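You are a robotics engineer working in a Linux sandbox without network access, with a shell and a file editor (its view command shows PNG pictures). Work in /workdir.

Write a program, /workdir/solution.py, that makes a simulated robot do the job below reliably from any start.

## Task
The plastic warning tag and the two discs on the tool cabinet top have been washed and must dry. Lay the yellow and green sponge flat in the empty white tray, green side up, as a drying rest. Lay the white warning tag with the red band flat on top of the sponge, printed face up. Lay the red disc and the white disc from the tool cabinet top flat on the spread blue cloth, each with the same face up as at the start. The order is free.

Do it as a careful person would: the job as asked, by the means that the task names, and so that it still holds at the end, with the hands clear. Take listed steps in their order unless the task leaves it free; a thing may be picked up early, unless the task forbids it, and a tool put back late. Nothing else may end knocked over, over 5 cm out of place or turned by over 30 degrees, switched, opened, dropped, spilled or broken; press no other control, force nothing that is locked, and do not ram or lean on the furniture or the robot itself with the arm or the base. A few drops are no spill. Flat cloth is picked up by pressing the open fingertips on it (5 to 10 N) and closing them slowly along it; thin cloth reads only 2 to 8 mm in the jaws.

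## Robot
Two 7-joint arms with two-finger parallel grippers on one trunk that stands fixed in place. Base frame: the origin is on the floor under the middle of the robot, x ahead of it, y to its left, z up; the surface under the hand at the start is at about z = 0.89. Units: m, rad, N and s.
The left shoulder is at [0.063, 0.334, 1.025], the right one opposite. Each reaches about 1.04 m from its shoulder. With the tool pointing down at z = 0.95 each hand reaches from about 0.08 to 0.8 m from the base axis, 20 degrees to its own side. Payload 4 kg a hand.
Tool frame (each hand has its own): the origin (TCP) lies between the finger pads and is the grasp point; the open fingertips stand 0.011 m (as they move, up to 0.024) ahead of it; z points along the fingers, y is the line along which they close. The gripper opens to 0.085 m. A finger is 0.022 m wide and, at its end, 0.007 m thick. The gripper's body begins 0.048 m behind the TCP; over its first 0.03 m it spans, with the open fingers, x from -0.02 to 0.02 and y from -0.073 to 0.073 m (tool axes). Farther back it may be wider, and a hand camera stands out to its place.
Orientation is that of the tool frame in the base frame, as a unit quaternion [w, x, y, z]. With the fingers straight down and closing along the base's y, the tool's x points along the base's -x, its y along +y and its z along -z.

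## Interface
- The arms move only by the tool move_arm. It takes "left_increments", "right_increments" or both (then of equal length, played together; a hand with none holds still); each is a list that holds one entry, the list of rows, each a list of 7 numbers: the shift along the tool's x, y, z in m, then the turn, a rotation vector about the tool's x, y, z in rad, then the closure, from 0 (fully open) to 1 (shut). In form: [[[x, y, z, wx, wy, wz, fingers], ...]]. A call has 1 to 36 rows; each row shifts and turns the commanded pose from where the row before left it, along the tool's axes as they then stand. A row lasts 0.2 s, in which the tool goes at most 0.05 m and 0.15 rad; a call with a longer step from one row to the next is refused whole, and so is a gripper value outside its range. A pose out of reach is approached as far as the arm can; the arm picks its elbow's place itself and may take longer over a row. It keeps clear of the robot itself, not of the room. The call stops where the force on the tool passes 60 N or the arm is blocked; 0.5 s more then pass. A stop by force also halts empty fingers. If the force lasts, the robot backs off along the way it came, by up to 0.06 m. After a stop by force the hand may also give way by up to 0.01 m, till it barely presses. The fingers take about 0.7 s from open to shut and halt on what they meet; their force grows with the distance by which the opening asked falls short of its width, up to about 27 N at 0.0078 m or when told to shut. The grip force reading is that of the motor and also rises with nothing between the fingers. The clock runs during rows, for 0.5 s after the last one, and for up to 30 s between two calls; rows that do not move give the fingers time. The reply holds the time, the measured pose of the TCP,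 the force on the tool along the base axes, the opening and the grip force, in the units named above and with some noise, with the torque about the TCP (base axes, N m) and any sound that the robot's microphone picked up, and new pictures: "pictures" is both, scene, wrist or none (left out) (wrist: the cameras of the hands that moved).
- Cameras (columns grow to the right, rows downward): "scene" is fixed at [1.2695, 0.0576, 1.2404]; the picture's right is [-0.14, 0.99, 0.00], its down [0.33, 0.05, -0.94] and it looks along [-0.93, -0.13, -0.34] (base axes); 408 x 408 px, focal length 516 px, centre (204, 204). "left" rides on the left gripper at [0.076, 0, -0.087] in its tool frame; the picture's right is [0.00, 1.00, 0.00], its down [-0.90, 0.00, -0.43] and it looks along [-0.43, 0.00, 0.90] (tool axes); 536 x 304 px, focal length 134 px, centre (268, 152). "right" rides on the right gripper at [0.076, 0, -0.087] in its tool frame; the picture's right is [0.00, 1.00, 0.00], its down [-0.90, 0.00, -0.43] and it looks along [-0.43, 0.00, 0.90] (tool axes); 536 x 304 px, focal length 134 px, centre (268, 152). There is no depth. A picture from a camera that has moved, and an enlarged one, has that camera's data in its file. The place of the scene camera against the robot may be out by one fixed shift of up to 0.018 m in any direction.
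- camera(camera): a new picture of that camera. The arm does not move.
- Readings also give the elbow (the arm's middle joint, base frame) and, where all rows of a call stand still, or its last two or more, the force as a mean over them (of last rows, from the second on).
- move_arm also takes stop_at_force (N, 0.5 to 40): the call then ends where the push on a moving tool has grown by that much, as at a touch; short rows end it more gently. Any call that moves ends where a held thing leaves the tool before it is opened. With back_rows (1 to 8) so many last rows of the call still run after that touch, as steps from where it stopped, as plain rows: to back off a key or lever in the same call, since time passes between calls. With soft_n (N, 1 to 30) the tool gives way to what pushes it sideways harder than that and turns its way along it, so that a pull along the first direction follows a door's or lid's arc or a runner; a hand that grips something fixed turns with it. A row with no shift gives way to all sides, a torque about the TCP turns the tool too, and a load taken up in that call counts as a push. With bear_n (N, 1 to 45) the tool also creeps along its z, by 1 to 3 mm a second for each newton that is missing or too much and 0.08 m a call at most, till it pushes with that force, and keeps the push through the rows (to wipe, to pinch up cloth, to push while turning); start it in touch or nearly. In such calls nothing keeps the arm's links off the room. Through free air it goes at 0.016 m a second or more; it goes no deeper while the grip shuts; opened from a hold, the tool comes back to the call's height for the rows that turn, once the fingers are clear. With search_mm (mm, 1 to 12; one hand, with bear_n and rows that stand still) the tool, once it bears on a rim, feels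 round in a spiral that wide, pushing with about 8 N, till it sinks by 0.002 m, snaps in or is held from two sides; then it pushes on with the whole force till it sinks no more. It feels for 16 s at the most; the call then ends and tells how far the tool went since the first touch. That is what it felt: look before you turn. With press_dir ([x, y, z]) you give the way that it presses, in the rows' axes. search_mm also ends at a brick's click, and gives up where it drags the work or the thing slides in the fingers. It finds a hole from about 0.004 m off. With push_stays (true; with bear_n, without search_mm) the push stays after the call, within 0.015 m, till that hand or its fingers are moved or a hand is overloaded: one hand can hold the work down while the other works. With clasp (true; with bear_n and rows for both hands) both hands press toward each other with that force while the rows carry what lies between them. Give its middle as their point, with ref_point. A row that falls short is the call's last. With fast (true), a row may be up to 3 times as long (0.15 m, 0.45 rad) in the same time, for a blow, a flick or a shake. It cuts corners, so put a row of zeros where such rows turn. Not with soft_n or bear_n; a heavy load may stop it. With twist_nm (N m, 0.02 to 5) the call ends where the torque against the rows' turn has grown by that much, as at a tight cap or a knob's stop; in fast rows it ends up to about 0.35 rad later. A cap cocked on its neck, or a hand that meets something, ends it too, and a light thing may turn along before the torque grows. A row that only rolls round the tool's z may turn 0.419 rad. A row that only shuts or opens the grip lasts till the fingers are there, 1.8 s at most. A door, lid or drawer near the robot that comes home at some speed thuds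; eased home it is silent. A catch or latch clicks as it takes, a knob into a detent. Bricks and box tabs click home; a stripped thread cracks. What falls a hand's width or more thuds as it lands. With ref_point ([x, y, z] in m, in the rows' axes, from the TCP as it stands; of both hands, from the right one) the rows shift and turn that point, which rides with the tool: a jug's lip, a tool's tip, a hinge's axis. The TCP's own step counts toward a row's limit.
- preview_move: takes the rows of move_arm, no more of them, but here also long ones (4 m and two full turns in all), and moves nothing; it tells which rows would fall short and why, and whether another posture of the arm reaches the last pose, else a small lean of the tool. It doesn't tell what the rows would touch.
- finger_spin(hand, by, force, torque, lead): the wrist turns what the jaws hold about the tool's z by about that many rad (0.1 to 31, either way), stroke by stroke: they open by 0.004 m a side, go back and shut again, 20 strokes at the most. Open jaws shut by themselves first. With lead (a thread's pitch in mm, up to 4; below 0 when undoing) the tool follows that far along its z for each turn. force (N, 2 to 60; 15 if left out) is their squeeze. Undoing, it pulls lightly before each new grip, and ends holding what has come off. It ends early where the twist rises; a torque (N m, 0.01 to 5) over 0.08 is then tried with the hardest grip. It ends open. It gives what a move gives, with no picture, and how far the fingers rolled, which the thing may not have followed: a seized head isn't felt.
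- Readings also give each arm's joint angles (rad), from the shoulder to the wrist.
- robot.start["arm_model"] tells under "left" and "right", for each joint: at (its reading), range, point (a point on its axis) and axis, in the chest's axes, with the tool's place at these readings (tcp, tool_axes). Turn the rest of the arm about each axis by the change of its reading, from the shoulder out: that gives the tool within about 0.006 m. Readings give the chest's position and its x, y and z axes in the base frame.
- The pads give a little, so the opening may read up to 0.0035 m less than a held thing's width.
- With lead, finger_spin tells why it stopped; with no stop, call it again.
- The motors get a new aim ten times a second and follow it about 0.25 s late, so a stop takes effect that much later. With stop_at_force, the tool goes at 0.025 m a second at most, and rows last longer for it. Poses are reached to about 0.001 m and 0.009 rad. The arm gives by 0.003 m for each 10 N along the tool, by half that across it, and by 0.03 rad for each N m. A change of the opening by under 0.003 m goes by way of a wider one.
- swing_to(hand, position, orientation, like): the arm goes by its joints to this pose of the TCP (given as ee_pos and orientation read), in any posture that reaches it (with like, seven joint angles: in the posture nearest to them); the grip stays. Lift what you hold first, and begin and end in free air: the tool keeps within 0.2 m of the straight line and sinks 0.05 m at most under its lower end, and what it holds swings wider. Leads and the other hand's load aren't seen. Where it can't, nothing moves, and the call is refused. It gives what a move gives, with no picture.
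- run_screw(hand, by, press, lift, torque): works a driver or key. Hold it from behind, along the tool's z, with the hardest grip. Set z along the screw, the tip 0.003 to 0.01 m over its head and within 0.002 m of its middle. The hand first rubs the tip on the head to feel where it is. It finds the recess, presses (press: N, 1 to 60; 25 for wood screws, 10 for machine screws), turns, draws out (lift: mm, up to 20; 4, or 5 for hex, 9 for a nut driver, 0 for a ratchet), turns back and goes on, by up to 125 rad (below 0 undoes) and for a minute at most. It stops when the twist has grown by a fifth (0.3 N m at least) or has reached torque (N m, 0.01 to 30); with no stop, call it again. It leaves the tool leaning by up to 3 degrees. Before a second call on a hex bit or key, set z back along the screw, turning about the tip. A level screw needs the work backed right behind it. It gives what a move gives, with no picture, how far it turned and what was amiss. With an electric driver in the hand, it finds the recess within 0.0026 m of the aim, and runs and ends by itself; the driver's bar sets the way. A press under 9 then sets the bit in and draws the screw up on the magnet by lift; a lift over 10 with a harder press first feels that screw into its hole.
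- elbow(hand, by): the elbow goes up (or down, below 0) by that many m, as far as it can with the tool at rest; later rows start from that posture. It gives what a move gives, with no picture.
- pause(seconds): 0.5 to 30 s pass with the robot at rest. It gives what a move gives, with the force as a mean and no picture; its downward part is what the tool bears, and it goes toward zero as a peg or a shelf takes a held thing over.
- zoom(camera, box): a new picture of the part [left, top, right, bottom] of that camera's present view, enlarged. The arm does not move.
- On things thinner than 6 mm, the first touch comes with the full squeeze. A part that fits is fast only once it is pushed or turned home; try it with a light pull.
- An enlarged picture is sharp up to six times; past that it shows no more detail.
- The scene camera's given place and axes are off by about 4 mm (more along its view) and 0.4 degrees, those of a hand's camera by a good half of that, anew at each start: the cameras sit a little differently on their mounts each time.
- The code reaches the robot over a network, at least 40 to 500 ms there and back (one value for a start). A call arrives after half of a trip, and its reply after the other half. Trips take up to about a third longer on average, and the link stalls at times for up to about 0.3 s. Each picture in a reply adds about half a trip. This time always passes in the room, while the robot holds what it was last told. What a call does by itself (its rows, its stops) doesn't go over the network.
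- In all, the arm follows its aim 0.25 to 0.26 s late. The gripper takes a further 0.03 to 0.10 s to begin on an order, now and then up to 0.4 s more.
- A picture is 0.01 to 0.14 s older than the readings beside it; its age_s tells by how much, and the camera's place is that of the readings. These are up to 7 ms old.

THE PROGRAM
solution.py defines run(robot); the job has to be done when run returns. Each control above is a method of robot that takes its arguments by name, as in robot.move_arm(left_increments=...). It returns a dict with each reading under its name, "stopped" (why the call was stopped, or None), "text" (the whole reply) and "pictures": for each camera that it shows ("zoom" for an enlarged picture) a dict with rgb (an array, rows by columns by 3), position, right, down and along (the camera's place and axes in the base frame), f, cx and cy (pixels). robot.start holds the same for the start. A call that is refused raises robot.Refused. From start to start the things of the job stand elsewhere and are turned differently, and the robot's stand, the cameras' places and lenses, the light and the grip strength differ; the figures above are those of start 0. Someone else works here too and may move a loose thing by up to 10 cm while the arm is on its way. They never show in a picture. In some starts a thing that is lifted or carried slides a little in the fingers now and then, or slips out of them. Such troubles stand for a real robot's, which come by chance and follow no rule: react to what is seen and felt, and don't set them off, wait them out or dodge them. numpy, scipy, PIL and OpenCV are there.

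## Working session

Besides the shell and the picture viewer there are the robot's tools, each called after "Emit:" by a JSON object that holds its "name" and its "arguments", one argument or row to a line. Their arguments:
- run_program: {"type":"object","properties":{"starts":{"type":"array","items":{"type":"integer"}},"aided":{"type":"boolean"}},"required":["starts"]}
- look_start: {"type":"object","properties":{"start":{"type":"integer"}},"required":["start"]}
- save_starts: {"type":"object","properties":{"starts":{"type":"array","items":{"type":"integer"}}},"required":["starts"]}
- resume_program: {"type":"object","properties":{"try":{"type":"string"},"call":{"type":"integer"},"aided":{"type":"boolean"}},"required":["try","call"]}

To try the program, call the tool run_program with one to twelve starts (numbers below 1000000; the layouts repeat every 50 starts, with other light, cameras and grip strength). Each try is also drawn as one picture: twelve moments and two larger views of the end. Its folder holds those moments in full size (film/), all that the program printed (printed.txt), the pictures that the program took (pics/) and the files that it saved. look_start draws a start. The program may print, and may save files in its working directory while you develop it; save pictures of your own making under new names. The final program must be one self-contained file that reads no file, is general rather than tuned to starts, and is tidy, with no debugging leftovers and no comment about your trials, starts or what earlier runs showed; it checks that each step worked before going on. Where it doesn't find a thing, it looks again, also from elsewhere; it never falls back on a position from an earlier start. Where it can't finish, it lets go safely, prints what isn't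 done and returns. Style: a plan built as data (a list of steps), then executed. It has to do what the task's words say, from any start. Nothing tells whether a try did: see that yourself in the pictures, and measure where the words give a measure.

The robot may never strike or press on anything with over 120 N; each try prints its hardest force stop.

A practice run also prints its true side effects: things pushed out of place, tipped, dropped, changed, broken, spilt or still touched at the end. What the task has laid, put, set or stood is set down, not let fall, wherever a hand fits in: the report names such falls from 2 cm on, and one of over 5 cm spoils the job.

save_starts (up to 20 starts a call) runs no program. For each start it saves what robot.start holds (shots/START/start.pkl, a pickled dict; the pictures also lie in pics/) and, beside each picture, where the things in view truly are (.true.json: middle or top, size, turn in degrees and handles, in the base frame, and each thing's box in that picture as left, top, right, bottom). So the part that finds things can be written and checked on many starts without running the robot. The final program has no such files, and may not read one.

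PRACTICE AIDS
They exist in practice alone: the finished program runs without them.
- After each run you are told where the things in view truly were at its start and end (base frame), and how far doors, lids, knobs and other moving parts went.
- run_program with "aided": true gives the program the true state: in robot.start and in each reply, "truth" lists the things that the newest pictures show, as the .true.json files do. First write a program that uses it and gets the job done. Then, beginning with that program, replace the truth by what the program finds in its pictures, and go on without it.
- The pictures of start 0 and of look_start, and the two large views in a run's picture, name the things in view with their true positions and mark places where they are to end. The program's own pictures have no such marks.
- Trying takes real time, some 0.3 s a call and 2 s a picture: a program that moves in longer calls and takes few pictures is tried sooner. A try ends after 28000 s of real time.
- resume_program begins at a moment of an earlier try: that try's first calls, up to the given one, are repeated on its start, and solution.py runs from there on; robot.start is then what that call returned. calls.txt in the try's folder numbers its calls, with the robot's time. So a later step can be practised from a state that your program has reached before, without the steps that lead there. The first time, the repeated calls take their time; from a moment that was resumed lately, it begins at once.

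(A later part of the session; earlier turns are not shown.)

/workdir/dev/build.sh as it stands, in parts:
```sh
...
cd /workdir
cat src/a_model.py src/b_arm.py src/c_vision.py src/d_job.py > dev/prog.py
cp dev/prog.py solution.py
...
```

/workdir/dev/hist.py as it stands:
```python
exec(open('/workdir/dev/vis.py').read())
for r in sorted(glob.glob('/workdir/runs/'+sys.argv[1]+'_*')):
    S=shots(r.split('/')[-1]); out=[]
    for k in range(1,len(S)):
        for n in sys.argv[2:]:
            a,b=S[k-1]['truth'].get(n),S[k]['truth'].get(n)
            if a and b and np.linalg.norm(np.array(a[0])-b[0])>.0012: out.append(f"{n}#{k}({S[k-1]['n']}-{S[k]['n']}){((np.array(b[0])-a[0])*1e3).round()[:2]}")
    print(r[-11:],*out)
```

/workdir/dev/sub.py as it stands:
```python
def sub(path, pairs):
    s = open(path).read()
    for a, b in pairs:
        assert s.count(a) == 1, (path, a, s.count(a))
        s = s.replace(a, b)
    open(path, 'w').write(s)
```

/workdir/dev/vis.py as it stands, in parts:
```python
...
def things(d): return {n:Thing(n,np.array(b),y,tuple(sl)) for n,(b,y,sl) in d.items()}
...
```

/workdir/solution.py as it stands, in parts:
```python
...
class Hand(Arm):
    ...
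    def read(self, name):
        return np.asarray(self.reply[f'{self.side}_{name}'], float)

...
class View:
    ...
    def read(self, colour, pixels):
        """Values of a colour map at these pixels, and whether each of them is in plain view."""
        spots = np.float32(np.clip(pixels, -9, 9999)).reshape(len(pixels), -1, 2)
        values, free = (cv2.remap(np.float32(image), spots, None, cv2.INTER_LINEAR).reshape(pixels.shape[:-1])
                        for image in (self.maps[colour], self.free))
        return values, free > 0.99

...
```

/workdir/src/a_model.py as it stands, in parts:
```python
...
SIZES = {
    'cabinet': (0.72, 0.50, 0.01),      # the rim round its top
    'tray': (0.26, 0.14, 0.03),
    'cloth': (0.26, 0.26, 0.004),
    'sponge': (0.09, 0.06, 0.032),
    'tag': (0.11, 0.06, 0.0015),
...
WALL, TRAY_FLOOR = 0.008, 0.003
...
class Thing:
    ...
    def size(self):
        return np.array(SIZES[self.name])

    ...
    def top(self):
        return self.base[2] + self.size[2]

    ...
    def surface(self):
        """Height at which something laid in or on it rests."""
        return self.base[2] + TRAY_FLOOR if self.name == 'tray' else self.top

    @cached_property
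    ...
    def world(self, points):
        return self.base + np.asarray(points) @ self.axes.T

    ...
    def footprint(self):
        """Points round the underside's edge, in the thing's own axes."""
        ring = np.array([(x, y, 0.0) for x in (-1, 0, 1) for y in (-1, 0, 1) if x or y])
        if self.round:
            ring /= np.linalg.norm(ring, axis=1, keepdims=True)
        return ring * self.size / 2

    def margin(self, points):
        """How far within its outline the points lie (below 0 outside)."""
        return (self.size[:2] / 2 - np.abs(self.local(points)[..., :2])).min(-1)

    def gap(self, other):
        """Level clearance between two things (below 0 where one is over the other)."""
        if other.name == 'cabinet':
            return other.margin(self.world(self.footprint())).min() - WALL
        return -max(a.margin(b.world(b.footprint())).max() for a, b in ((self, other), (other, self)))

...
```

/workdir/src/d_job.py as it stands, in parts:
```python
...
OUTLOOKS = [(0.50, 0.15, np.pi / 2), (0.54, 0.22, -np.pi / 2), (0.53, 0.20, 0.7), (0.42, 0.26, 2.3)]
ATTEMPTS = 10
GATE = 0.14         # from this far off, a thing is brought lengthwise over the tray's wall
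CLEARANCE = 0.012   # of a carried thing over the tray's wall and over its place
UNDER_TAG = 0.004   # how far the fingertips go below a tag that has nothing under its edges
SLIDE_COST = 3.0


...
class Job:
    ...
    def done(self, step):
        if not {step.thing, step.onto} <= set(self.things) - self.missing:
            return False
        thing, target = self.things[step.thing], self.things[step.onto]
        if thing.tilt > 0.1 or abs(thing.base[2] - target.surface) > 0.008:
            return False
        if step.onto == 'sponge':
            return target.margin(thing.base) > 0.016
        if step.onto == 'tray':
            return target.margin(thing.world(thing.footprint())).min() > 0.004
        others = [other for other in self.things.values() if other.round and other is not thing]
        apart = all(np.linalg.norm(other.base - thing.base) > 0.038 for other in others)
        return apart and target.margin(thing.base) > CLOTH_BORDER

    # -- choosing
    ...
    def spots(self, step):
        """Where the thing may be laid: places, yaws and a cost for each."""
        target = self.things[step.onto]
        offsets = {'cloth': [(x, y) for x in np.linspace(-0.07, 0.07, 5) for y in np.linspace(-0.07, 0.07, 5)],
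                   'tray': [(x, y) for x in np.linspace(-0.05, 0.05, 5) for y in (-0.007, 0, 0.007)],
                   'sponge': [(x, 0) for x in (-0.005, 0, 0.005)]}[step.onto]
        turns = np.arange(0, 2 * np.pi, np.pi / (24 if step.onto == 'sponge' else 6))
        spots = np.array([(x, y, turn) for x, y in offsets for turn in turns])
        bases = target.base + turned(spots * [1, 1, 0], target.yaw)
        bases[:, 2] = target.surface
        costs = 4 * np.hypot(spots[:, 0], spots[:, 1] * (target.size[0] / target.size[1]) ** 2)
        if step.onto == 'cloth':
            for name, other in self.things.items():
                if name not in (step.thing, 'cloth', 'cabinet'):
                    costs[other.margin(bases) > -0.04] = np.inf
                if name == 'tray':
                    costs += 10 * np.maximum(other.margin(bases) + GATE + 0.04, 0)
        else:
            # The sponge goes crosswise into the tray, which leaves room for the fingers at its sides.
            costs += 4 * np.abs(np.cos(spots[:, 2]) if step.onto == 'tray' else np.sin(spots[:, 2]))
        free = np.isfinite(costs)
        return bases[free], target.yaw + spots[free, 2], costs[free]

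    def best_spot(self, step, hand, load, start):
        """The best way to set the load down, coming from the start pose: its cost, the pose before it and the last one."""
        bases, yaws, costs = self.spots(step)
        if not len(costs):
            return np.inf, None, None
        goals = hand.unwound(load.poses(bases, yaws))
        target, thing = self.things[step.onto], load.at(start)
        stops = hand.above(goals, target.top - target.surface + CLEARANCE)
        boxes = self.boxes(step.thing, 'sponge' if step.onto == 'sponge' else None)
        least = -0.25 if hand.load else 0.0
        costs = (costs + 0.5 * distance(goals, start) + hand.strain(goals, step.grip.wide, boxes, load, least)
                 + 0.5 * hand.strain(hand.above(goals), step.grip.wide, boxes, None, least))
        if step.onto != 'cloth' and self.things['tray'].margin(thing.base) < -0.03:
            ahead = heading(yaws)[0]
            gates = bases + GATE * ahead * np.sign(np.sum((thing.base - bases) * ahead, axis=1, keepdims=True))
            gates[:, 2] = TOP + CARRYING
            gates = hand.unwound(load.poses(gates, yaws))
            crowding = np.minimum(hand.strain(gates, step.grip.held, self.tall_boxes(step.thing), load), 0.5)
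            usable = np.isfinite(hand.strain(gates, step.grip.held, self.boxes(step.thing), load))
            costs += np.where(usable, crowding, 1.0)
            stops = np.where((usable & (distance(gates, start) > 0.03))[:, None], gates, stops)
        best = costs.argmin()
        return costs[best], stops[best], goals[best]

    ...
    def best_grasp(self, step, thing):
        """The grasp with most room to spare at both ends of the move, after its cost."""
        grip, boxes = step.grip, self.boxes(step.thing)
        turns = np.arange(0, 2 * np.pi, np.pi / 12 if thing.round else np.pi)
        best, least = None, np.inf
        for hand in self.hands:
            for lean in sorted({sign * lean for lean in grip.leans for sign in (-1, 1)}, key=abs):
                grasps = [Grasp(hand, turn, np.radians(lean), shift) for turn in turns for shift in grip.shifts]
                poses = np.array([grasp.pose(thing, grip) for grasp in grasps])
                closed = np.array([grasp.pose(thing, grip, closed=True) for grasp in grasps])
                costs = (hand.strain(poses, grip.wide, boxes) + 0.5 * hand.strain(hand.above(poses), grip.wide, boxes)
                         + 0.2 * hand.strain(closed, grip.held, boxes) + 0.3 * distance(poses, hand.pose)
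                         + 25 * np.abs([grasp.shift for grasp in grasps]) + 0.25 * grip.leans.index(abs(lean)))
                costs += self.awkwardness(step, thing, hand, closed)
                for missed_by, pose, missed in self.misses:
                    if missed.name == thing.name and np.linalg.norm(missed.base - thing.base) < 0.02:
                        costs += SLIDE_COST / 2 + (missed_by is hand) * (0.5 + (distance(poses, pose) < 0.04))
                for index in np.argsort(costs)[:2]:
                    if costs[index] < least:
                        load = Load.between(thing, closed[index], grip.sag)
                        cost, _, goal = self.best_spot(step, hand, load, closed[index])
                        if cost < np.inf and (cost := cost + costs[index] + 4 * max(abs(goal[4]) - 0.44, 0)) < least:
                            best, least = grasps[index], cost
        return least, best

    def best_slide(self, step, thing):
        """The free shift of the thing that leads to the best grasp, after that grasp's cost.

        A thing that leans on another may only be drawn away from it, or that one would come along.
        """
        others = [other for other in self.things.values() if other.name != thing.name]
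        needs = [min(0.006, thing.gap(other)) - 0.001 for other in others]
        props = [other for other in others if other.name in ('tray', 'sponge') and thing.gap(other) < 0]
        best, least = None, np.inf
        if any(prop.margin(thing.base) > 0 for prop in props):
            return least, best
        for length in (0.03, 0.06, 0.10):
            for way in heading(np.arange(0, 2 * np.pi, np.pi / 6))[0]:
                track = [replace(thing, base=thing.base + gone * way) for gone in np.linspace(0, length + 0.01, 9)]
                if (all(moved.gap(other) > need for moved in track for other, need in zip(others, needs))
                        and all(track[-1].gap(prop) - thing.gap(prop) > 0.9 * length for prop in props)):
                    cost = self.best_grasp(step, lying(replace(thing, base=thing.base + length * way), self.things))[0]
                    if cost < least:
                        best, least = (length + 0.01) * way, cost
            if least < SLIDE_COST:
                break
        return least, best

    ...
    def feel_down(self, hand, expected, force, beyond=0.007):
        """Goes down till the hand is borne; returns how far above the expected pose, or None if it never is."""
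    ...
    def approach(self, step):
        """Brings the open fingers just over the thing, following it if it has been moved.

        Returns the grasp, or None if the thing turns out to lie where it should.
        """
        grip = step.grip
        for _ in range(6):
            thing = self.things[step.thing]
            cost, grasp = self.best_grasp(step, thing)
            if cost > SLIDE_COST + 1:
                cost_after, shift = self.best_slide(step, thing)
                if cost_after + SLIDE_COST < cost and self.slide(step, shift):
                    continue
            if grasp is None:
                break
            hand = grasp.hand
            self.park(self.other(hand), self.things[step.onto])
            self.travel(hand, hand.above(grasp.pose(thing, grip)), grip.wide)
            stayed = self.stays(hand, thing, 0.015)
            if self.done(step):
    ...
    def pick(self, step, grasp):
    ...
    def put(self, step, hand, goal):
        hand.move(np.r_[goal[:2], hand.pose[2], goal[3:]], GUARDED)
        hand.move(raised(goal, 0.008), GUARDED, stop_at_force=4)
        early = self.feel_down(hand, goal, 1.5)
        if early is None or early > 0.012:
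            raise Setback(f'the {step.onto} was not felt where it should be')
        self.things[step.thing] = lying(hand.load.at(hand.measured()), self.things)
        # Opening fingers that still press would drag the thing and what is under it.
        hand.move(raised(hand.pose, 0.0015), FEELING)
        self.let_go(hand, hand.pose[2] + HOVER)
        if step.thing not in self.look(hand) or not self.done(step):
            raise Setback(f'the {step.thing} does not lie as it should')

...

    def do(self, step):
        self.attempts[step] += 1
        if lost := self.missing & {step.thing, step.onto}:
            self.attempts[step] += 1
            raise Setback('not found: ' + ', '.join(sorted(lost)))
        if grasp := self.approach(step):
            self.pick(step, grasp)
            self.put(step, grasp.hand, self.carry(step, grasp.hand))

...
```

Emit:
{"name": "run_program", "arguments": {
  "starts": [250,251,258,262,267,282]
}}

```text
start 250: the program ran to its end; ended at 245 s after 121 calls; force stops 0; side effects: none; picture: runs/024_start250/film.png
truly, at the start (base frame, m): sponge middle [0.592, -0.001, 0.906]; white stock tray top [0.46, -0.03, 0.893], turned 90.0 degrees; warning tag middle [0.784, 0.096, 0.891], turned 5.0 degrees; red disc middle [0.615, 0.082, 0.892], turned -161.0 degrees; microfibre cloth middle [0.674, -0.218, 0.893]; white disc middle [0.684, 0.06, 0.892], turned 55.0 degrees; spray bottle trigger middle [0.419, 0.269, 1.07], turned to -0.0 degrees (shut 0.0, open 20.0); spray bottle middle [0.43, 0.24, 1.002], turned -70.0 degrees; stock tray middle [0.46, -0.03, 0.905], turned 90.0 degrees
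truly, at the end (base frame, m): sponge middle [0.461, -0.031, 0.91]; white stock tray top [0.46, -0.03, 0.893], turned 90.0 degrees; warning tag middle [0.458, -0.029, 0.927], turned 89.0 degrees; red disc middle [0.709, -0.218, 0.898], turned -163.0 degrees; microfibre cloth middle [0.674, -0.218, 0.893]; white disc middle [0.711, -0.151, 0.898], turned 54.0 degrees; spray bottle trigger middle [0.419, 0.269, 1.07], turned to -0.0 degrees (shut 0.0, open 20.0); spray bottle middle [0.43, 0.24, 1.002], turned -70.0 degrees; stock tray middle [0.46, -0.03, 0.905], turned 90.0 degrees
truly, parts that move: spray bottle trigger turns from 0 (shut) to 20 (open) degrees: -0 at the start, -0 to -0 on the way, -0 at the end; top tool cabinet drawer slides from 0 (shut) to 415 (open) mm: 0 at the start, 0 to 0 on the way, 0 at the end; parts scale tare button slides from 0 (shut) to 2 (open) mm: -0 at the start, -0 to -0 on the way, -0 at the end
setback: the white disc is not where it was
done: the red disc flat on the cloth
done: the white disc flat on the cloth
done: the sponge flat in the tray, green side up
done: the tag flat on the sponge, printed face up

start 251: the program ran to its end; ended at 186 s after 109 calls; force stops 0; side effects: none; picture: runs/024_start251/film.png
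truly, at the start (base frame, m): sponge middle [0.463, 0.068, 0.906]; white stock tray top [0.378, -0.171, 0.893], turned 86.0 degrees; warning tag middle [0.683, 0.122, 0.891], turned 26.0 degrees; red disc middle [0.588, -0.034, 0.892], turned -28.0 degrees; microfibre cloth middle [0.624, -0.268, 0.893]; white disc middle [0.653, 0.038, 0.892], turned -86.0 degrees; spray bottle trigger middle [0.369, 0.219, 1.07], turned to -0.0 degrees (shut 0.0, open 20.0); spray bottle middle [0.38, 0.19, 1.002], turned -70.0 degrees; stock tray middle [0.378, -0.171, 0.905], turned 86.0 degrees
truly, at the end (base frame, m): sponge middle [0.38, -0.173, 0.91]; white stock tray top [0.377, -0.176, 0.893], turned 86.0 degrees; warning tag middle [0.378, -0.169, 0.927], turned 86.0 degrees; red disc middle [0.62, -0.277, 0.898], turned -26.0 degrees; microfibre cloth middle [0.624, -0.268, 0.893]; white disc middle [0.631, -0.199, 0.898], turned -89.0 degrees; spray bottle trigger middle [0.369, 0.219, 1.07], turned to -0.0 degrees (shut 0.0, open 20.0); spray bottle middle [0.38, 0.19, 1.002], turned -70.0 degrees; stock tray middle [0.377, -0.176, 0.905], turned 86.0 degrees; top tool cabinet drawer middle [0.653, -0.08, 0.776], slid to 0.0 (shut 0.0, open 0.415)
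truly, parts that move: spray bottle trigger turns from 0 (shut) to 20 (open) degrees: -0 at the start, -0 to -0 on the way, -0 at the end; top tool cabinet drawer slides from 0 (shut) to 415 (open) mm: 0 at the start, 0 to 0 on the way, 0 at the end; second tool cabinet drawer slides from 0 (shut) to 415 (open) mm: 0 at the start, 0 to 0 on the way, 0 at the end; emergency stop button slides from 0 (shut) to 8 (open) mm: 0 at the start, 0 to 0 on the way, 0 at the end
done: the red disc flat on the cloth
done: the white disc flat on the cloth
done: the sponge flat in the tray, green side up
done: the tag flat on the sponge, printed face up

start 258: the program ran to its end; ended at 247 s after 134 calls; force stops 0; side effects: none; picture: runs/024_start258/film.png
truly, at the start (base frame, m): sponge middle [0.518, 0.284, 0.907]; white stock tray top [0.41, -0.03, 0.893], turned 90.0 degrees; warning tag middle [0.696, 0.096, 0.891], turned 90.0 degrees; red disc middle [0.6, 0.045, 0.892], turned 159.0 degrees; microfibre cloth middle [0.624, -0.218, 0.893]; white disc middle [0.756, -0.046, 0.892], turned 94.0 degrees; spray bottle trigger middle [0.369, 0.269, 1.07], turned to -0.0 degrees (shut 0.0, open 20.0); spray bottle middle [0.38, 0.24, 1.002], turned -70.0 degrees; stock tray middle [0.41, -0.03, 0.905], turned 90.0 degrees
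truly, at the end (base frame, m): sponge middle [0.407, -0.032, 0.91]; white stock tray top [0.41, -0.032, 0.893], turned 90.0 degrees; warning tag middle [0.41, -0.03, 0.927], turned 89.0 degrees; red disc middle [0.658, -0.221, 0.898], turned 157.0 degrees; microfibre cloth middle [0.624, -0.218, 0.893]; white disc middle [0.663, -0.153, 0.898], turned 94.0 degrees; spray bottle trigger middle [0.369, 0.269, 1.07], turned to -0.0 degrees (shut 0.0, open 20.0); spray bottle middle [0.38, 0.24, 1.002], turned -70.0 degrees; stock tray middle [0.41, -0.032, 0.905], turned 90.0 degrees
truly, parts that move: spray bottle trigger turns from 0 (shut) to 20 (open) degrees: -0 at the start, -0 to -0 on the way, -0 at the end; top tool cabinet drawer slides from 0 (shut) to 415 (open) mm: 0 at the start, 0 to 0 on the way, 0 at the end; second tool cabinet drawer slides from 0 (shut) to 415 (open) mm: 0 at the start, 0 to 0 on the way, 0 at the end; emergency stop button slides from 0 (shut) to 8 (open) mm: 0 at the start, 0 to 0 on the way, 0 at the end
setback: the left hand stopped in row 6 (left hand): the held thing left the tool; the commanded pose is now the measured one
setback: the left hand stopped in row 12 (left hand): the held thing left the tool; the commanded pose is now the measured one
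done: the red disc flat on the cloth
done: the white disc flat on the cloth
done: the sponge flat in the tray, green side up
done: the tag flat on the sponge, printed face up

start 262: the program ran to its end; ended at 170 s after 100 calls; force stops 0; side effects: none; picture: runs/024_start262/film.png
truly, at the start (base frame, m): sponge middle [0.549, 0.174, 0.906]; white stock tray top [0.401, -0.012, 0.893], turned 93.0 degrees; warning tag middle [0.661, 0.05, 0.891], turned -115.0 degrees; red disc middle [0.526, -0.005, 0.892], turned -150.0 degrees; microfibre cloth middle [0.623, -0.268, 0.893]; white disc middle [0.693, -0.032, 0.892], turned 174.0 degrees; spray bottle trigger middle [0.37, 0.219, 1.07], turned to -0.0 degrees (shut 0.0, open 20.0); spray bottle middle [0.38, 0.19, 1.002], turned -70.0 degrees; stock tray middle [0.401, -0.012, 0.905], turned 93.0 degrees
truly, at the end (base frame, m): sponge middle [0.402, -0.01, 0.91]; white stock tray top [0.4, -0.01, 0.893], turned 93.0 degrees; warning tag middle [0.402, -0.013, 0.927], turned -87.0 degrees; red disc middle [0.621, -0.301, 0.898], turned -152.0 degrees; microfibre cloth middle [0.624, -0.269, 0.893]; white disc middle [0.66, -0.232, 0.898], turned 171.0 degrees; spray bottle trigger middle [0.37, 0.219, 1.07], turned to -0.0 degrees (shut 0.0, open 20.0); spray bottle middle [0.38, 0.19, 1.002], turned -70.0 degrees; stock tray middle [0.4, -0.01, 0.905], turned 93.0 degrees; top tool cabinet drawer middle [0.653, -0.08, 0.776], slid to 0.0 (shut 0.0, open 0.415)
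truly, parts that move: spray bottle trigger turns from 0 (shut) to 20 (open) degrees: -0 at the start, -0 to -0 on the way, -0 at the end; top tool cabinet drawer slides from 0 (shut) to 415 (open) mm: 0 at the start, 0 to 0 on the way, 0 at the end
done: the red disc flat on the cloth
done: the white disc flat on the cloth
done: the sponge flat in the tray, green side up
done: the tag flat on the sponge, printed face up

start 267: the program ran to its end; ended at 200 s after 112 calls; force stops 0; side effects: none; picture: runs/024_start267/film.png
truly, at the start (base frame, m): sponge middle [0.525, 0.137, 0.906]; white stock tray top [0.379, -0.039, 0.893], turned 95.0 degrees; warning tag middle [0.651, 0.145, 0.891], turned -81.0 degrees; red disc middle [0.565, -0.004, 0.892], turned 90.0 degrees; microfibre cloth middle [0.624, -0.268, 0.893]; white disc middle [0.721, 0.065, 0.892], turned 100.0 degrees; spray bottle trigger middle [0.369, 0.219, 1.07], turned to -0.0 degrees (shut 0.0, open 20.0); spray bottle middle [0.38, 0.19, 1.002], turned -70.0 degrees; stock tray middle [0.379, -0.039, 0.905], turned 95.0 degrees; top tool cabinet drawer middle [0.653, -0.08, 0.776], slid to 0.0 (shut 0.0, open 0.415)
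truly, at the end (base frame, m): sponge middle [0.381, -0.043, 0.91]; white stock tray top [0.38, -0.043, 0.893], turned 95.0 degrees; warning tag middle [0.381, -0.039, 0.927], turned -85.0 degrees; red disc middle [0.655, -0.268, 0.898], turned 96.0 degrees; microfibre cloth middle [0.624, -0.268, 0.893]; white disc middle [0.664, -0.199, 0.898], turned 97.0 degrees; spray bottle trigger middle [0.369, 0.219, 1.07], turned to -0.0 degrees (shut 0.0, open 20.0); spray bottle middle [0.38, 0.19, 1.002], turned -70.0 degrees; stock tray middle [0.38, -0.043, 0.905], turned 95.0 degrees; top tool cabinet drawer middle [0.653, -0.08, 0.776], slid to 0.0 (shut 0.0, open 0.415)
truly, parts that move: spray bottle trigger turns from 0 (shut) to 20 (open) degrees: -0 at the start, -0 to -0 on the way, -0 at the end; top tool cabinet drawer slides from 0 (shut) to 415 (open) mm: 0 at the start, 0 to 0 on the way, 0 at the end; emergency stop button slides from 0 (shut) to 8 (open) mm: 0 at the start, 0 to 0 on the way, 0 at the end
done: the red disc flat on the cloth
done: the white disc flat on the cloth
done: the sponge flat in the tray, green side up
done: the tag flat on the sponge, printed face up

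start 282: the program ran to its end; ended at 202 s after 108 calls; force stops 0; side effects: none; picture: runs/024_start282/film.png
truly, at the start (base frame, m): sponge middle [0.626, -0.187, 0.906]; white stock tray top [0.79, 0.03, 0.893], turned -90.0 degrees; warning tag middle [0.506, -0.214, 0.891], turned -28.0 degrees; red disc middle [0.595, -0.061, 0.892], turned -91.0 degrees; microfibre cloth middle [0.577, 0.218, 0.893]; white disc middle [0.445, 0.016, 0.892], turned -179.0 degrees; spray bottle middle [0.82, -0.24, 1.002], turned 110.0 degrees; top tool cabinet drawer middle [0.547, 0.03, 0.776], slid to 0.0 (shut 0.0, open 0.415)
truly, at the end (base frame, m): sponge middle [0.781, -0.019, 0.91]; white stock tray top [0.79, 0.026, 0.893], turned -90.0 degrees; warning tag middle [0.781, -0.017, 0.927], turned -90.0 degrees; red disc middle [0.54, 0.222, 0.898], turned -92.0 degrees; microfibre cloth middle [0.577, 0.218, 0.893]; white disc middle [0.548, 0.149, 0.898], turned -178.0 degrees; spray bottle trigger middle [0.83, -0.269, 1.07], turned to -0.0 degrees (shut 0.0, open 20.0); spray bottle middle [0.82, -0.24, 1.002], turned 110.0 degrees; stock tray middle [0.79, 0.026, 0.905], turned -90.0 degrees; top tool cabinet drawer middle [0.547, 0.03, 0.776], slid to 0.0 (shut 0.0, open 0.415)
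truly, parts that move: top tool cabinet drawer slides from 0 (shut) to 415 (open) mm: 0 at the start, 0 to 0 on the way, 0 at the end; spray bottle trigger turns from 0 (shut) to 20 (open) degrees: -0 at the start, -0 to -0 on the way, -0 at the end; parts scale tare button slides from 0 (shut) to 2 (open) mm: -0 at the start, -0 to -0 on the way, -0 at the end; second tool cabinet drawer slides from 0 (shut) to 415 (open) mm: 0 at the start, 0 to 0 on the way, 0 at the end
done: the red disc flat on the cloth
done: the white disc flat on the cloth
done: the sponge flat in the tray, green side up
done: the tag flat on the sponge, printed face up
```

View /workdir/runs/024_start258/film.png

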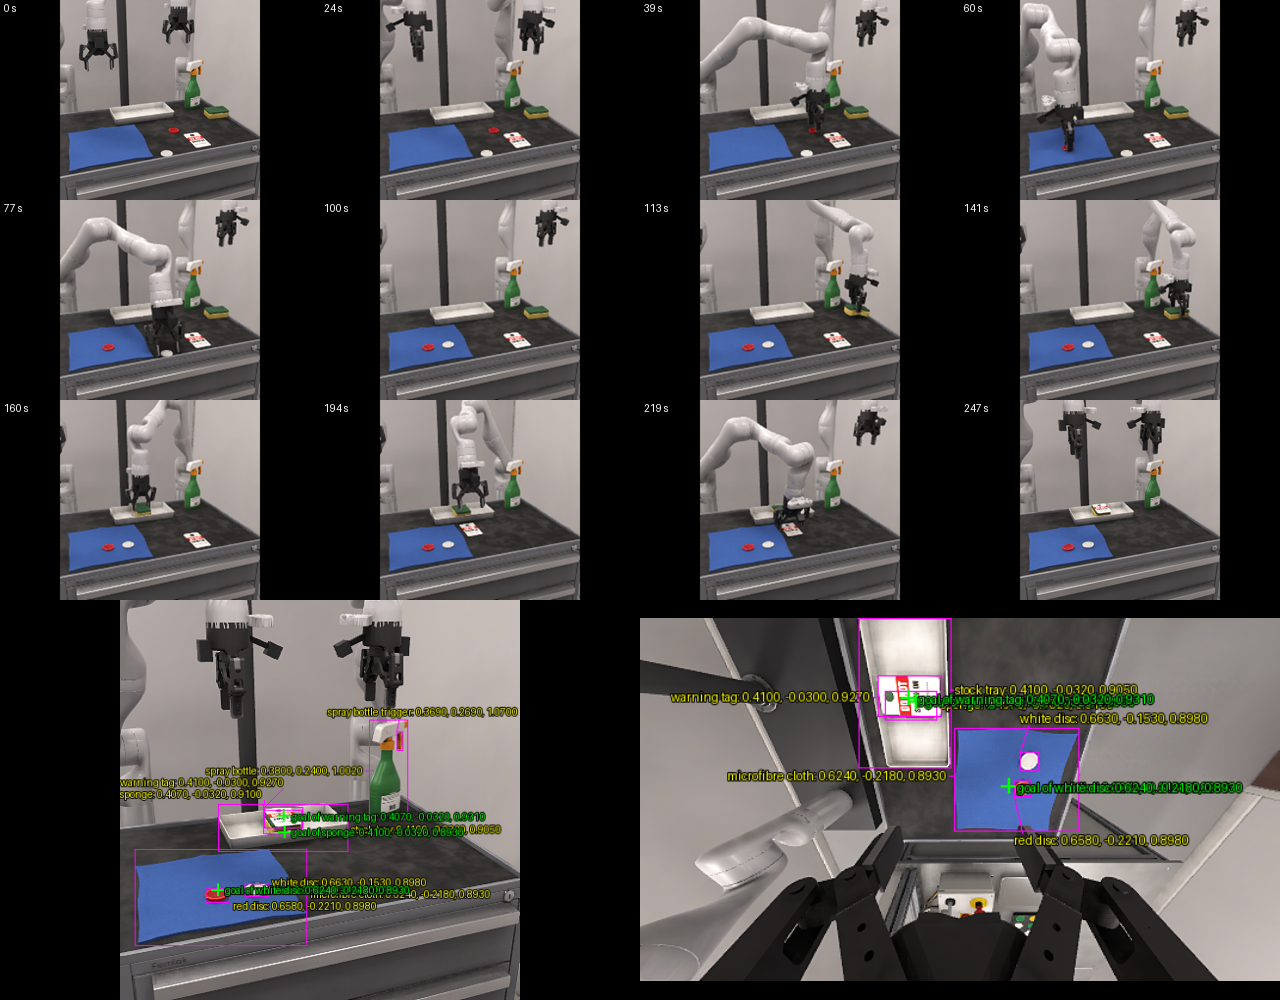

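```bash
cd /workdir; cp solution.py dev/solution_024.py; rm -rf dev/src_024; cp -r src dev/src_024; cat dev/ll.sh dev/lg.sh; ls runs | grep 023; grep -n "FORCED\|>>>" runs/023_start132/log.txt
```

```text
#!/bin/bash
# ll.sh run firstcall lastcall
awk -v a=$2 -v b=$3 '($1+0>=a && $1+0<=b){p=1} ($1+0>b){p=0} p' /workdir/runs/$1/log.txt | grep -vE "^ *[0-9]+ t=[ 0-9.]+ (travel<survey|travel<park|let_go<recover)" | sed -E 's/ +/ /g; s/el \[[^]]*\] q7 [-0-9.]+//; s/\((left|right) hand\): //; s/stopped in //; s/the force on the t.*/FORCE/; s/the held thing.*/LEFT/; s/\[ /[/g; s/ t= ?[0-9.]+//; s/roll -?[0-9]+ //; s/cab\[[^]]*\][0-9-]+ //; s/e \[[^]]*\] //' | if [ -z "$4" ]; then sed -E 's/(red|whi|clo)\[[^]]*\][-0-9]+ ?//g'; else cat; fi
#!/bin/bash
# lg.sh run pattern before after
grep -E "$2" -B${3:-2} -A${4:-1} /workdir/runs/$1/log.txt | sed -E 's/ +/ /g; s/el \[[^]]*\] q7 [-0-9.]+//; s/\(left hand\): |\(right hand\): //; s/stopped in //; s/the force on the t.*/FORCE/; s/the held thing.*/LEFT/; s/\[ /[/g; s/ t= ?[0-9.]+//; s/roll -?[0-9]+ //'
023_start131
023_start132
023_start173
023_start182
023_start185
023_start232
24:>>> setback: FORCED DROP of the red disc at margin -0.007
66:>>> setback: FORCED DROP of the white disc at margin -0.020
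133:>>> setback: FORCED DROP of the tag at margin -0.015
200:>>> setback: no good grasp on the tag
265:>>> setback: no good grasp on the tag
330:>>> setback: no good grasp on the tag
393:>>> setback: no good grasp on the tag
454:>>> setback: no good grasp on the tag
519:>>> setback: no good grasp on the tag
584:>>> setback: no good grasp on the tag
647:>>> setback: no good grasp on the tag
703:>>> setback: no good grasp on the tag
707:>>> done: the red disc flat on the cloth
708:>>> done: the white disc flat on the cloth
709:>>> done: the sponge flat in the tray, green side up
710:>>> NOT done: the tag flat on the sponge, printed face up
```

```bash
cd /workdir; sed -n 130,175p runs/023_start132/log.txt | sed -E 's/ +/ /g; s/el \[[^]]*\] q7 [-0-9.]+//' | cut -c1-260; python3 dev/hist.py 023 tray tag 2>&1 | tail -40
```

```text
132 t=228.9 carry r n= 3 [ 0.634 -0.02 0.926 3.149 -0.346] e [0 0 0 0 2] roll 3 F [-0.2 -0.1 0.2] w 0.0596 g 12.9  
133 t=231.5 travel<carry r n= 9 [ 0.702 -0.021 0.959 3.149 -0.346] e [ 1 -1 0 -2 1] roll 3 F [ 0.4 -0.2 0.2] w 0.0596 g 12.6  
134 t=232.9 travel<carry r n= 3 [ 0.702 -0.021 0.959 3.149 -0.346] e [ 0 -1 0 -2 1] roll 3 F [-0.1 0.1 0.3] w 0.0775 g 0.0  
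>>> setback: FORCED DROP of the tag at margin -0.015
135 t=234.1 let_go<recover r n= 3 [ 0.702 -0.021 0.959 3.149 -0.346] e [0 0 0 0 0] roll 3 F [-0.2 -0. -0.5] w 0.0851 g 0.1  
136 t=235.1 let_go<recover r n= 2 [ 0.702 -0.021 0.991 3.149 -0.35 ] e [ 0 1 1 0 -4] roll -7 F [0.3 0.2 0.7] w 0.0851 g 0.1  
137 t=239.4 travel<survey l n=19 [ 0.499 0.15 1.19 1.574 -0.001] e [-1 0 0 3 -1] roll 1 F [-0.7 0.1 0. ] w 0.0855 g 0.1  
138 t=242.8 travel<survey r n=13 [ 0.501 -0.149 1.19 4.712 -0.001] e [ 1 1 0 0 -1] roll 1 F [0.4 0.4 1.1] w 0.0851 g 0.0  
140 look#26 x2 2.1s cab[0.652 0.028 0.89 ]90 clo[-2 -1 0]-1 red[-3 2 -1]-0 spo[-4 2 -1]-0 tag[ 2 -3 -8]0/[22. -2.]t21 tra[-6 2 0]0 whi[-3 0 -1]-0
141 t=251.9 travel<park l n=19 [0.391 0.391 1.19 4.071 0. ] e [1 1 0 1 0] roll 4 F [ 0.6 -0.2 -0.3] w 0.0855 g 0.0  
142 t=254.6 travel<slide r n=10 [ 0.661 -0.028 0.979 4.712 -0.207] e [-1 -1 0 0 2] roll 0 F [1. 0. 0.2] w 0.0261 g 0.1  
143 look#27 x1 0.5s clo[-2 -1 0]-1 spo[-5 -5 -1]0 tag[-3 -5 -2]0/[20. 0.]t21 tra[-7 -2 0]-1 whi[-3 0 -1]-0
144 t=258.8 slide<approach r n=14 [ 0.662 -0.026 0.932 4.712 -0.214] e [ 0 0 6 0 -5] roll 1 F [-1. 0.2 1.3] w 0.0261 g 0.1  stopped in row 14 (right hand): the force on the tool change 
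145 t=260.0 feel_down<slide r n=21 [ 0.662 -0.027 0.932 4.712 -0.214] e [ 0 0 21 0 -5] roll 1 F [0.5 0.7 1.2] w 0.0261 g 0.1  stopped in row 3 (right hand): the force on the tool changed 
146 t=261.3 feel_down<slide r n=21 [ 0.662 -0.027 0.932 4.712 -0.214] e [ 0 0 21 0 -5] roll 1 F [-0.9 1.1 1.7] w 0.0261 g 0.0  stopped in row 4 (right hand): the force on the tool changed 
147 t=262.7 feel_down<slide r n=21 [ 0.662 -0.027 0.932 4.712 -0.214] e [ 0 0 21 0 -5] roll 1 F [-1.8 -0.2 2.3] w 0.0261 g 0.1  stopped in row 4 (right hand): the force on the tool changed 
148 t=263.7 slide<approach r n= 2 [ 0.662 -0.027 0.931 4.712 -0.213] e [ 0 0 2 0 -3] roll 3 F [-0.4 0.2 3.3] w 0.0261 g 0.1  
149 t=266.3 slide<approach r n=10 [ 0.628 -0.047 0.929 4.712 -0.214] e [ 0 0 -1 0 -5] roll 1 F [0.4 0.5 0.1] w 0.0261 g 0.1  
150 t=267.7 slide<approach r n= 4 [ 0.628 -0.047 0.99 4.712 -0.214] e [ 0 0 0 0 -5] roll 1 F [0. 0.4 0.1] w 0.0261 g 0.1  
151 look#28 x1 0.5s clo[-2 -1 0]-1 spo[-6 -4 -1]0 tag[-3 -4 -2]-0/[20. -0.]t21 tra[-7 -2 0]-1 whi[-3 0 -1]-0
152 t=271.8 travel<slide r n= 3 [ 0.658 -0.028 0.984 4.712 -0.213] e [ 0 0 -1 0 -3] roll 0 F [0.9 0.6 0. ] w 0.0261 g 0.1  
153 look#29 x1 0.6s clo[-2 -1 0]-1 spo[-6 -5 -1]-0 tag[-3 -5 -2]0/[20. -0.]t21 tra[-6 -2 0]-0 whi[-3 0 -1]-0
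154 t=275.7 slide<approach r n=13 [ 0.658 -0.028 0.934 4.709 -0.214] e [ 0 1 1 -3 -5] roll 1 F [-1. 0.4 -0.1] w 0.0261 g 0.0  
155 t=277.8 feel_down<slide r n=15 [ 0.658 -0.028 0.93 4.712 -0.214] e [ 0 0 12 0 -5] roll 1 F [ 0.2 -1.2 1.5] w 0.0261 g 0.0  stopped in row 7 (right hand): the force on the tool changed 
156 t=279.0 feel_down<slide r n=12 [ 0.658 -0.028 0.93 4.712 -0.214] e [ 0 0 12 0 -5] roll 1 F [-0.5 1.2 0.6] w 0.0261 g 0.0  stopped in row 3 (right hand): the force on the tool changed 
157 t=280.3 feel_down<slide r n=12 [ 0.658 -0.028 0.93 4.712 -0.214] e [ 0 0 12 0 -5] roll 1 F [-1.6 -0.2 0.3] w 0.0261 g 0.1  stopped in row 4 (right hand): the force on the tool changed 
158 t=281.3 slide<approach r n= 2 [ 0.658 -0.028 0.929 4.712 -0.213] e [ 0 0 1 0 -3] roll 3 F [-0.1 -0.8 2.4] w 0.0261 g 0.1  
159 t=283.9 slide<approach r n=10 [ 0.623 -0.048 0.928 4.712 -0.214] e [ 0 0 0 0 -5] roll 1 F [-0.1 -0.4 0.2] w 0.0261 g 0.1  
160 t=285.3 slide<approach r n= 4 [ 0.623 -0.048 0.987 4.712 -0.214] e [ 0 0 -1 0 -5] roll 1 F [-0.4 -0.3 0.4] w 0.0261 g 0.1  
161 look#30 x1 0.6s clo[-2 -1 0]-1 spo[-7 -4 -1]-0 tag[-3 -4 -2]-0/[20. -1.]t21 tra[-6 -2 0]-0 whi[-3 0 -1]-0
162 t=290.5 travel<slide r n= 3 [ 0.658 -0.028 0.984 4.712 -0.213] e [ 0 0 -1 0 -3] roll 0 F [-0.4 -0.4 -0.5] w 0.0261 g 0.0  
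163 look#31 x1 0.8s clo[-2 -1 0]-1 spo[-6 -5 -1]-0 tag[-3 -5 -2]-0/[20. 0.]t21 tra[-6 -2 0]-1 whi[-3 0 -1]-0
164 t=294.7 slide<approach r n=13 [ 0.657 -0.029 0.933 4.711 -0.205] e [-1 -1 -1 -1 4] roll -2 F [0. 0.8 0.5] w 0.0261 g 0.1  
165 t=296.6 feel_down<slide r n=15 [ 0.658 -0.029 0.93 4.711 -0.204] e [ 0 -1 12 -1 5] roll -0 F [-0.4 -0.5 1.7] w 0.0261 g 0.0  stopped in row 7 (right hand): the force on the tool changed 
166 t=297.9 feel_down<slide r n=12 [ 0.658 -0.029 0.93 4.711 -0.204] e [ 0 -1 12 -1 5] roll -0 F [-0.3 0.3 1.5] w 0.0261 g 0.0  stopped in row 3 (right hand): the force on the tool changed 
167 t=299.2 feel_down<slide r n=12 [ 0.658 -0.029 0.93 4.711 -0.204] e [ 0 -1 12 -1 5] roll -0 F [ 0.2 -0.1 1.3] w 0.0261 g 0.0  stopped in row 3 (right hand): the force on the tool changed 
168 t=300.2 slide<approach r n= 2 [ 0.658 -0.029 0.929 4.711 -0.204] e [ 0 0 2 -2 5] roll 3 F [-0.4 -0.5 2.8] w 0.0261 g 0.0  
169 t=302.8 slide<approach r n=10 [ 0.624 -0.05 0.927 4.711 -0.204] e [ 0 -1 0 -1 5] roll -0 F [-0.5 0.4 -0.3] w 0.0261 g 0.1  
170 t=304.2 slide<approach r n= 4 [ 0.623 -0.049 0.987 4.711 -0.204] e [ 0 0 -1 -1 5] roll -0 F [-0.6 0.7 -0.1] w 0.0261 g 0.3  
171 look#32 x1 0.8s clo[-2 -1 0]-1 spo[-6 -4 -1]0 tag[-3 -4 -2]-0/[20. -0.]t21 tra[-6 -2 0]-1
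172 t=310.3 travel<slide r n= 3 [ 0.657 -0.029 0.985 4.711 -0.203] e [-1 -1 0 -1 7] roll -2 F [ 0.2 -0.6 0.3] w 0.0261 g 0.1  
173 look#33 x1 0.8s clo[-2 -1 0]-1 spo[-6 -4 -1]-0 tag[-3 -4 -2]-0/[20. 0.]t21 tra[-6 -2 0]-1 whi[-3 0 -1]-0
174 t=314.4 slide<approach r n=13 [ 0.66 -0.028 0.933 4.709 -0.213] e [ 1 1 0 -3 -3] roll 3 F [-0.3 0.1 -0.2] w 0.0261 g 0.2  
175 t=316.4 feel_down<slide r n=15 [ 0.659 -0.028 0.93 4.712 -0.213] e [ 1 1 12 0 -3] roll 3 F [-0.1 0. 0.7] w 0.0261 g 0.1  stopped in row 7 (right hand): the force on the tool changed 
176 t=317.7 feel_down<slide r n=12 [ 0.659 -0.028 0.93 4.712 -0.213] e [ 1 1 12 0 -3] roll 3 F [-0.3 -1.3 2. ] w 0.0261 g 0.1  stopped in row 4 (right hand): the force on the tool changed 
177 t=319.0 feel_down<slide r n=12 [ 0.659 -0.028 0.93 4.712 -0.213] e [ 1 1 12 0 -3] roll 3 F [-0.2 0.4 1.6] w 0.0261 g 0.1  stopped in row 3 (right hand): the force on the tool changed 
23_start131 tag#26(124-132)[  11. -209.] tag#28(133-142)[-27.   0.] tag#31(147-154)[31. -1.] tag#33(155-158)[-140.    0.] tag#34(158-166)[-3. -2.]
23_start132 tag#24(122-130)[130. 195.] tag#26(131-140)[56. -1.] tag#58(293-301)[1. 1.] tag#97(482-490)[-1.  1.] tag#101(502-510)[-2.  0.] tag#110(547-555)[-1. -1.] tag#114(567-575)[-1.  1.] tag#123(610-618)[-1.  1.]
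23_start173 tag#24(121-129)[-162. -166.] tag#26(130-139)[-26.  -6.] tag#29(144-151)[28.  6.] tag#31(152-155)[-134.  -27.] tag#32(155-163)[-2.  3.]
23_start182 tag#23(121-129)[129. 195.] tag#25(130-139)[61.  4.] tag#42(203-209)[-1. -1.] tag#44(211-217)[2. 3.] tag#46(219-225)[ 1. -2.] tag#48(227-233)[-1.  1.] tag#53(248-254)[-1.  1.] tag#57(264-270)[-1.  1.] tag#63(288-294)[-1. -1.] tag#126(545-551)[-1. -1.] tag#137(590-596)[-1. -1.]
23_start185 tag#25(124-132)[-151. -203.] tag#27(133-142)[-34.  -2.] tag#30(147-154)[32.  2.] tag#32(155-158)[-138.    1.] tag#33(158-166)[ 4. -5.]
23_start232 tag#23(123-131)[129. 194.] tag#25(132-141)[53.  9.] tag#42(210-216)[ 0. -2.] tag#55(263-269)[ 1. -1.] tag#63(295-301)[1. 1.] tag#81(369-375)[-1. -1.] tray#94(422-428)[1. 1.] tag#102(454-460)[1. 1.]
```

```bash
cd /workdir; cat > /tmp/e1.py <<'EOF'
exec(open('dev/sub.py').read())
sub('src/a_model.py', [
("""        return self.base[2] + TRAY_FLOOR if self.name == 'tray' else self.top
""", """        return self.base[2] + {'tray': TRAY_FLOOR, 'cabinet': 0.0}.get(self.name, self.size[2])
"""),
])
sub('src/d_job.py', [
("""SLIDE_COST = 3.0
""", """DETOUR = 3.0        # cost of sliding a thing or laying it aside before it is taken to its place
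"""),
("""            return target.margin(thing.world(thing.footprint())).min() > 0.004
        others = [other for other in self.things.values() if other.round and other is not thing]
""", """            return target.margin(thing.world(thing.footprint())).min() > 0.004
        if step.onto == 'cabinet':
            return True
        others = [other for other in self.things.values() if other.round and other is not thing]
"""),
("""        offsets = {'cloth': [(x, y) for x in np.linspace(-0.07, 0.07, 5) for y in np.linspace(-0.07, 0.07, 5)],
                   'tray': [(x, y) for x in np.linspace(-0.05, 0.05, 5) for y in (-0.007, 0, 0.007)],
                   'sponge': [(x, 0) for x in (-0.005, 0, 0.005)]}[step.onto]
        turns = np.arange(0, 2 * np.pi, np.pi / (24 if step.onto == 'sponge' else 6))
        spots = np.array([(x, y, turn) for x, y in offsets for turn in turns])
""", """        along, across, turns = SPOTS[step.onto]
        spots = np.array([(x, y, 2 * np.pi * turn / turns) for x in along for y in across for turn in range(turns)])
"""),
("""        if step.onto == 'cloth':
            for name, other in self.things.items():
                if name not in (step.thing, 'cloth', 'cabinet'):
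                    costs[other.margin(bases) > -0.04] = np.inf
                if name == 'tray':
                    costs += 10 * np.maximum(other.margin(bases) + GATE + 0.04, 0)
        else:
            # The sponge goes crosswise into the tray, which leaves room for the fingers at its sides.
            costs += 4 * np.abs(np.cos(spots[:, 2]) if step.onto == 'tray' else np.sin(spots[:, 2]))
""", """        if step.onto in IN_TRAY:
            # The sponge goes crosswise into the tray, which leaves room for the fingers at its sides.
            costs += 4 * np.abs(np.cos(spots[:, 2]) if step.onto == 'tray' else np.sin(spots[:, 2]))
        else:
            for name, other in self.things.items():
                if name not in (step.thing, step.onto, 'cabinet'):
                    costs[other.margin(bases) > -SIZES[step.thing][0] / 2 - 0.02] = np.inf
                if name == 'tray':
                    costs += 10 * np.maximum(other.margin(bases) + GATE + 0.04, 0)
"""),
("""        if step.onto != 'cloth' and self.things['tray'].margin(thing.base) < -0.03:
""", """        if step.onto in IN_TRAY and self.things['tray'].margin(thing.base) < -0.03:
"""),
("""ATTEMPTS = 10
""", """# Where a thing may be laid on each target: offsets along and across it, and how many yaws are tried.
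SPOTS = {
    'cloth': (np.linspace(-0.07, 0.07, 5), np.linspace(-0.07, 0.07, 5), 12),
    'tray': (np.linspace(-0.05, 0.05, 5), (-0.007, 0, 0.007), 12),
    'sponge': ((-0.005, 0, 0.005), (0,), 48),
    'cabinet': (np.linspace(-0.24, 0.24, 13), np.linspace(-0.16, 0.16, 9), 12),
}
IN_TRAY = ('tray', 'sponge')
ATTEMPTS = 10
"""),
("costs += SLIDE_COST / 2 +", "costs += DETOUR / 2 +"),
("            if least < SLIDE_COST:\n", "            if least < DETOUR:\n"),
("            if cost > SLIDE_COST + 1:\n", "            if cost > DETOUR + 1:\n"),
("cost_after + SLIDE_COST < cost", "cost_after + DETOUR < cost"),
("other.name in ('tray', 'sponge') and thing.gap(other) < 0]", "other.name in IN_TRAY and thing.gap(other) < 0]"),
("        early = self.feel_down(hand, goal, 1.5)\n", "        early = self.feel_down(hand, goal, 1.5, beyond=0.012)\n"),
("""        if grasp := self.approach(step):
            self.pick(step, grasp)
""", """        step = self.leg(step)
        if grasp := self.approach(step):
            self.pick(step, grasp)
"""),
("""    def do(self, step):
""", """    def leg(self, step):
        \"\"\"The step itself or, where no grasp on a leaning thing suits its place, one that lays it level on the top.\"\"\"
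        thing, aside = self.things[step.thing], replace(step, onto='cabinet')
        if thing.tilt < 0.1 or thing.round or 'cabinet' in self.missing:
            return step
        return aside if self.best_grasp(aside, thing)[0] + DETOUR < self.best_grasp(step, thing)[0] else step

    def do(self, step):
"""),
])
EOF
python3 /tmp/e1.py; grep -n SLIDE_COST src/*.py dev/aid.py dev/offplan.py dev/replay.py; dev/build.sh spy dev/drops_tag.py; sed -i "s/RANGES = .*/RANGES = {'red disc': [], 'white disc': [], 'sponge': [], 'tag': [(-.024, -.004)]}/" solution.py; grep -n "^RANGES" solution.py
```

```text
dev/offplan.py:20:        if c0>SLIDE_COST+1:
dev/offplan.py:22:            if c1+SLIDE_COST<c0: th=job.things[st.thing]=replace(th,base=th.base+sh); c0,g=job.best_grasp(st,th); s+='SLIDE'
1360:RANGES = {'red disc': [], 'white disc': [], 'sponge': [], 'tag': [(-.024, -.004)]}
```

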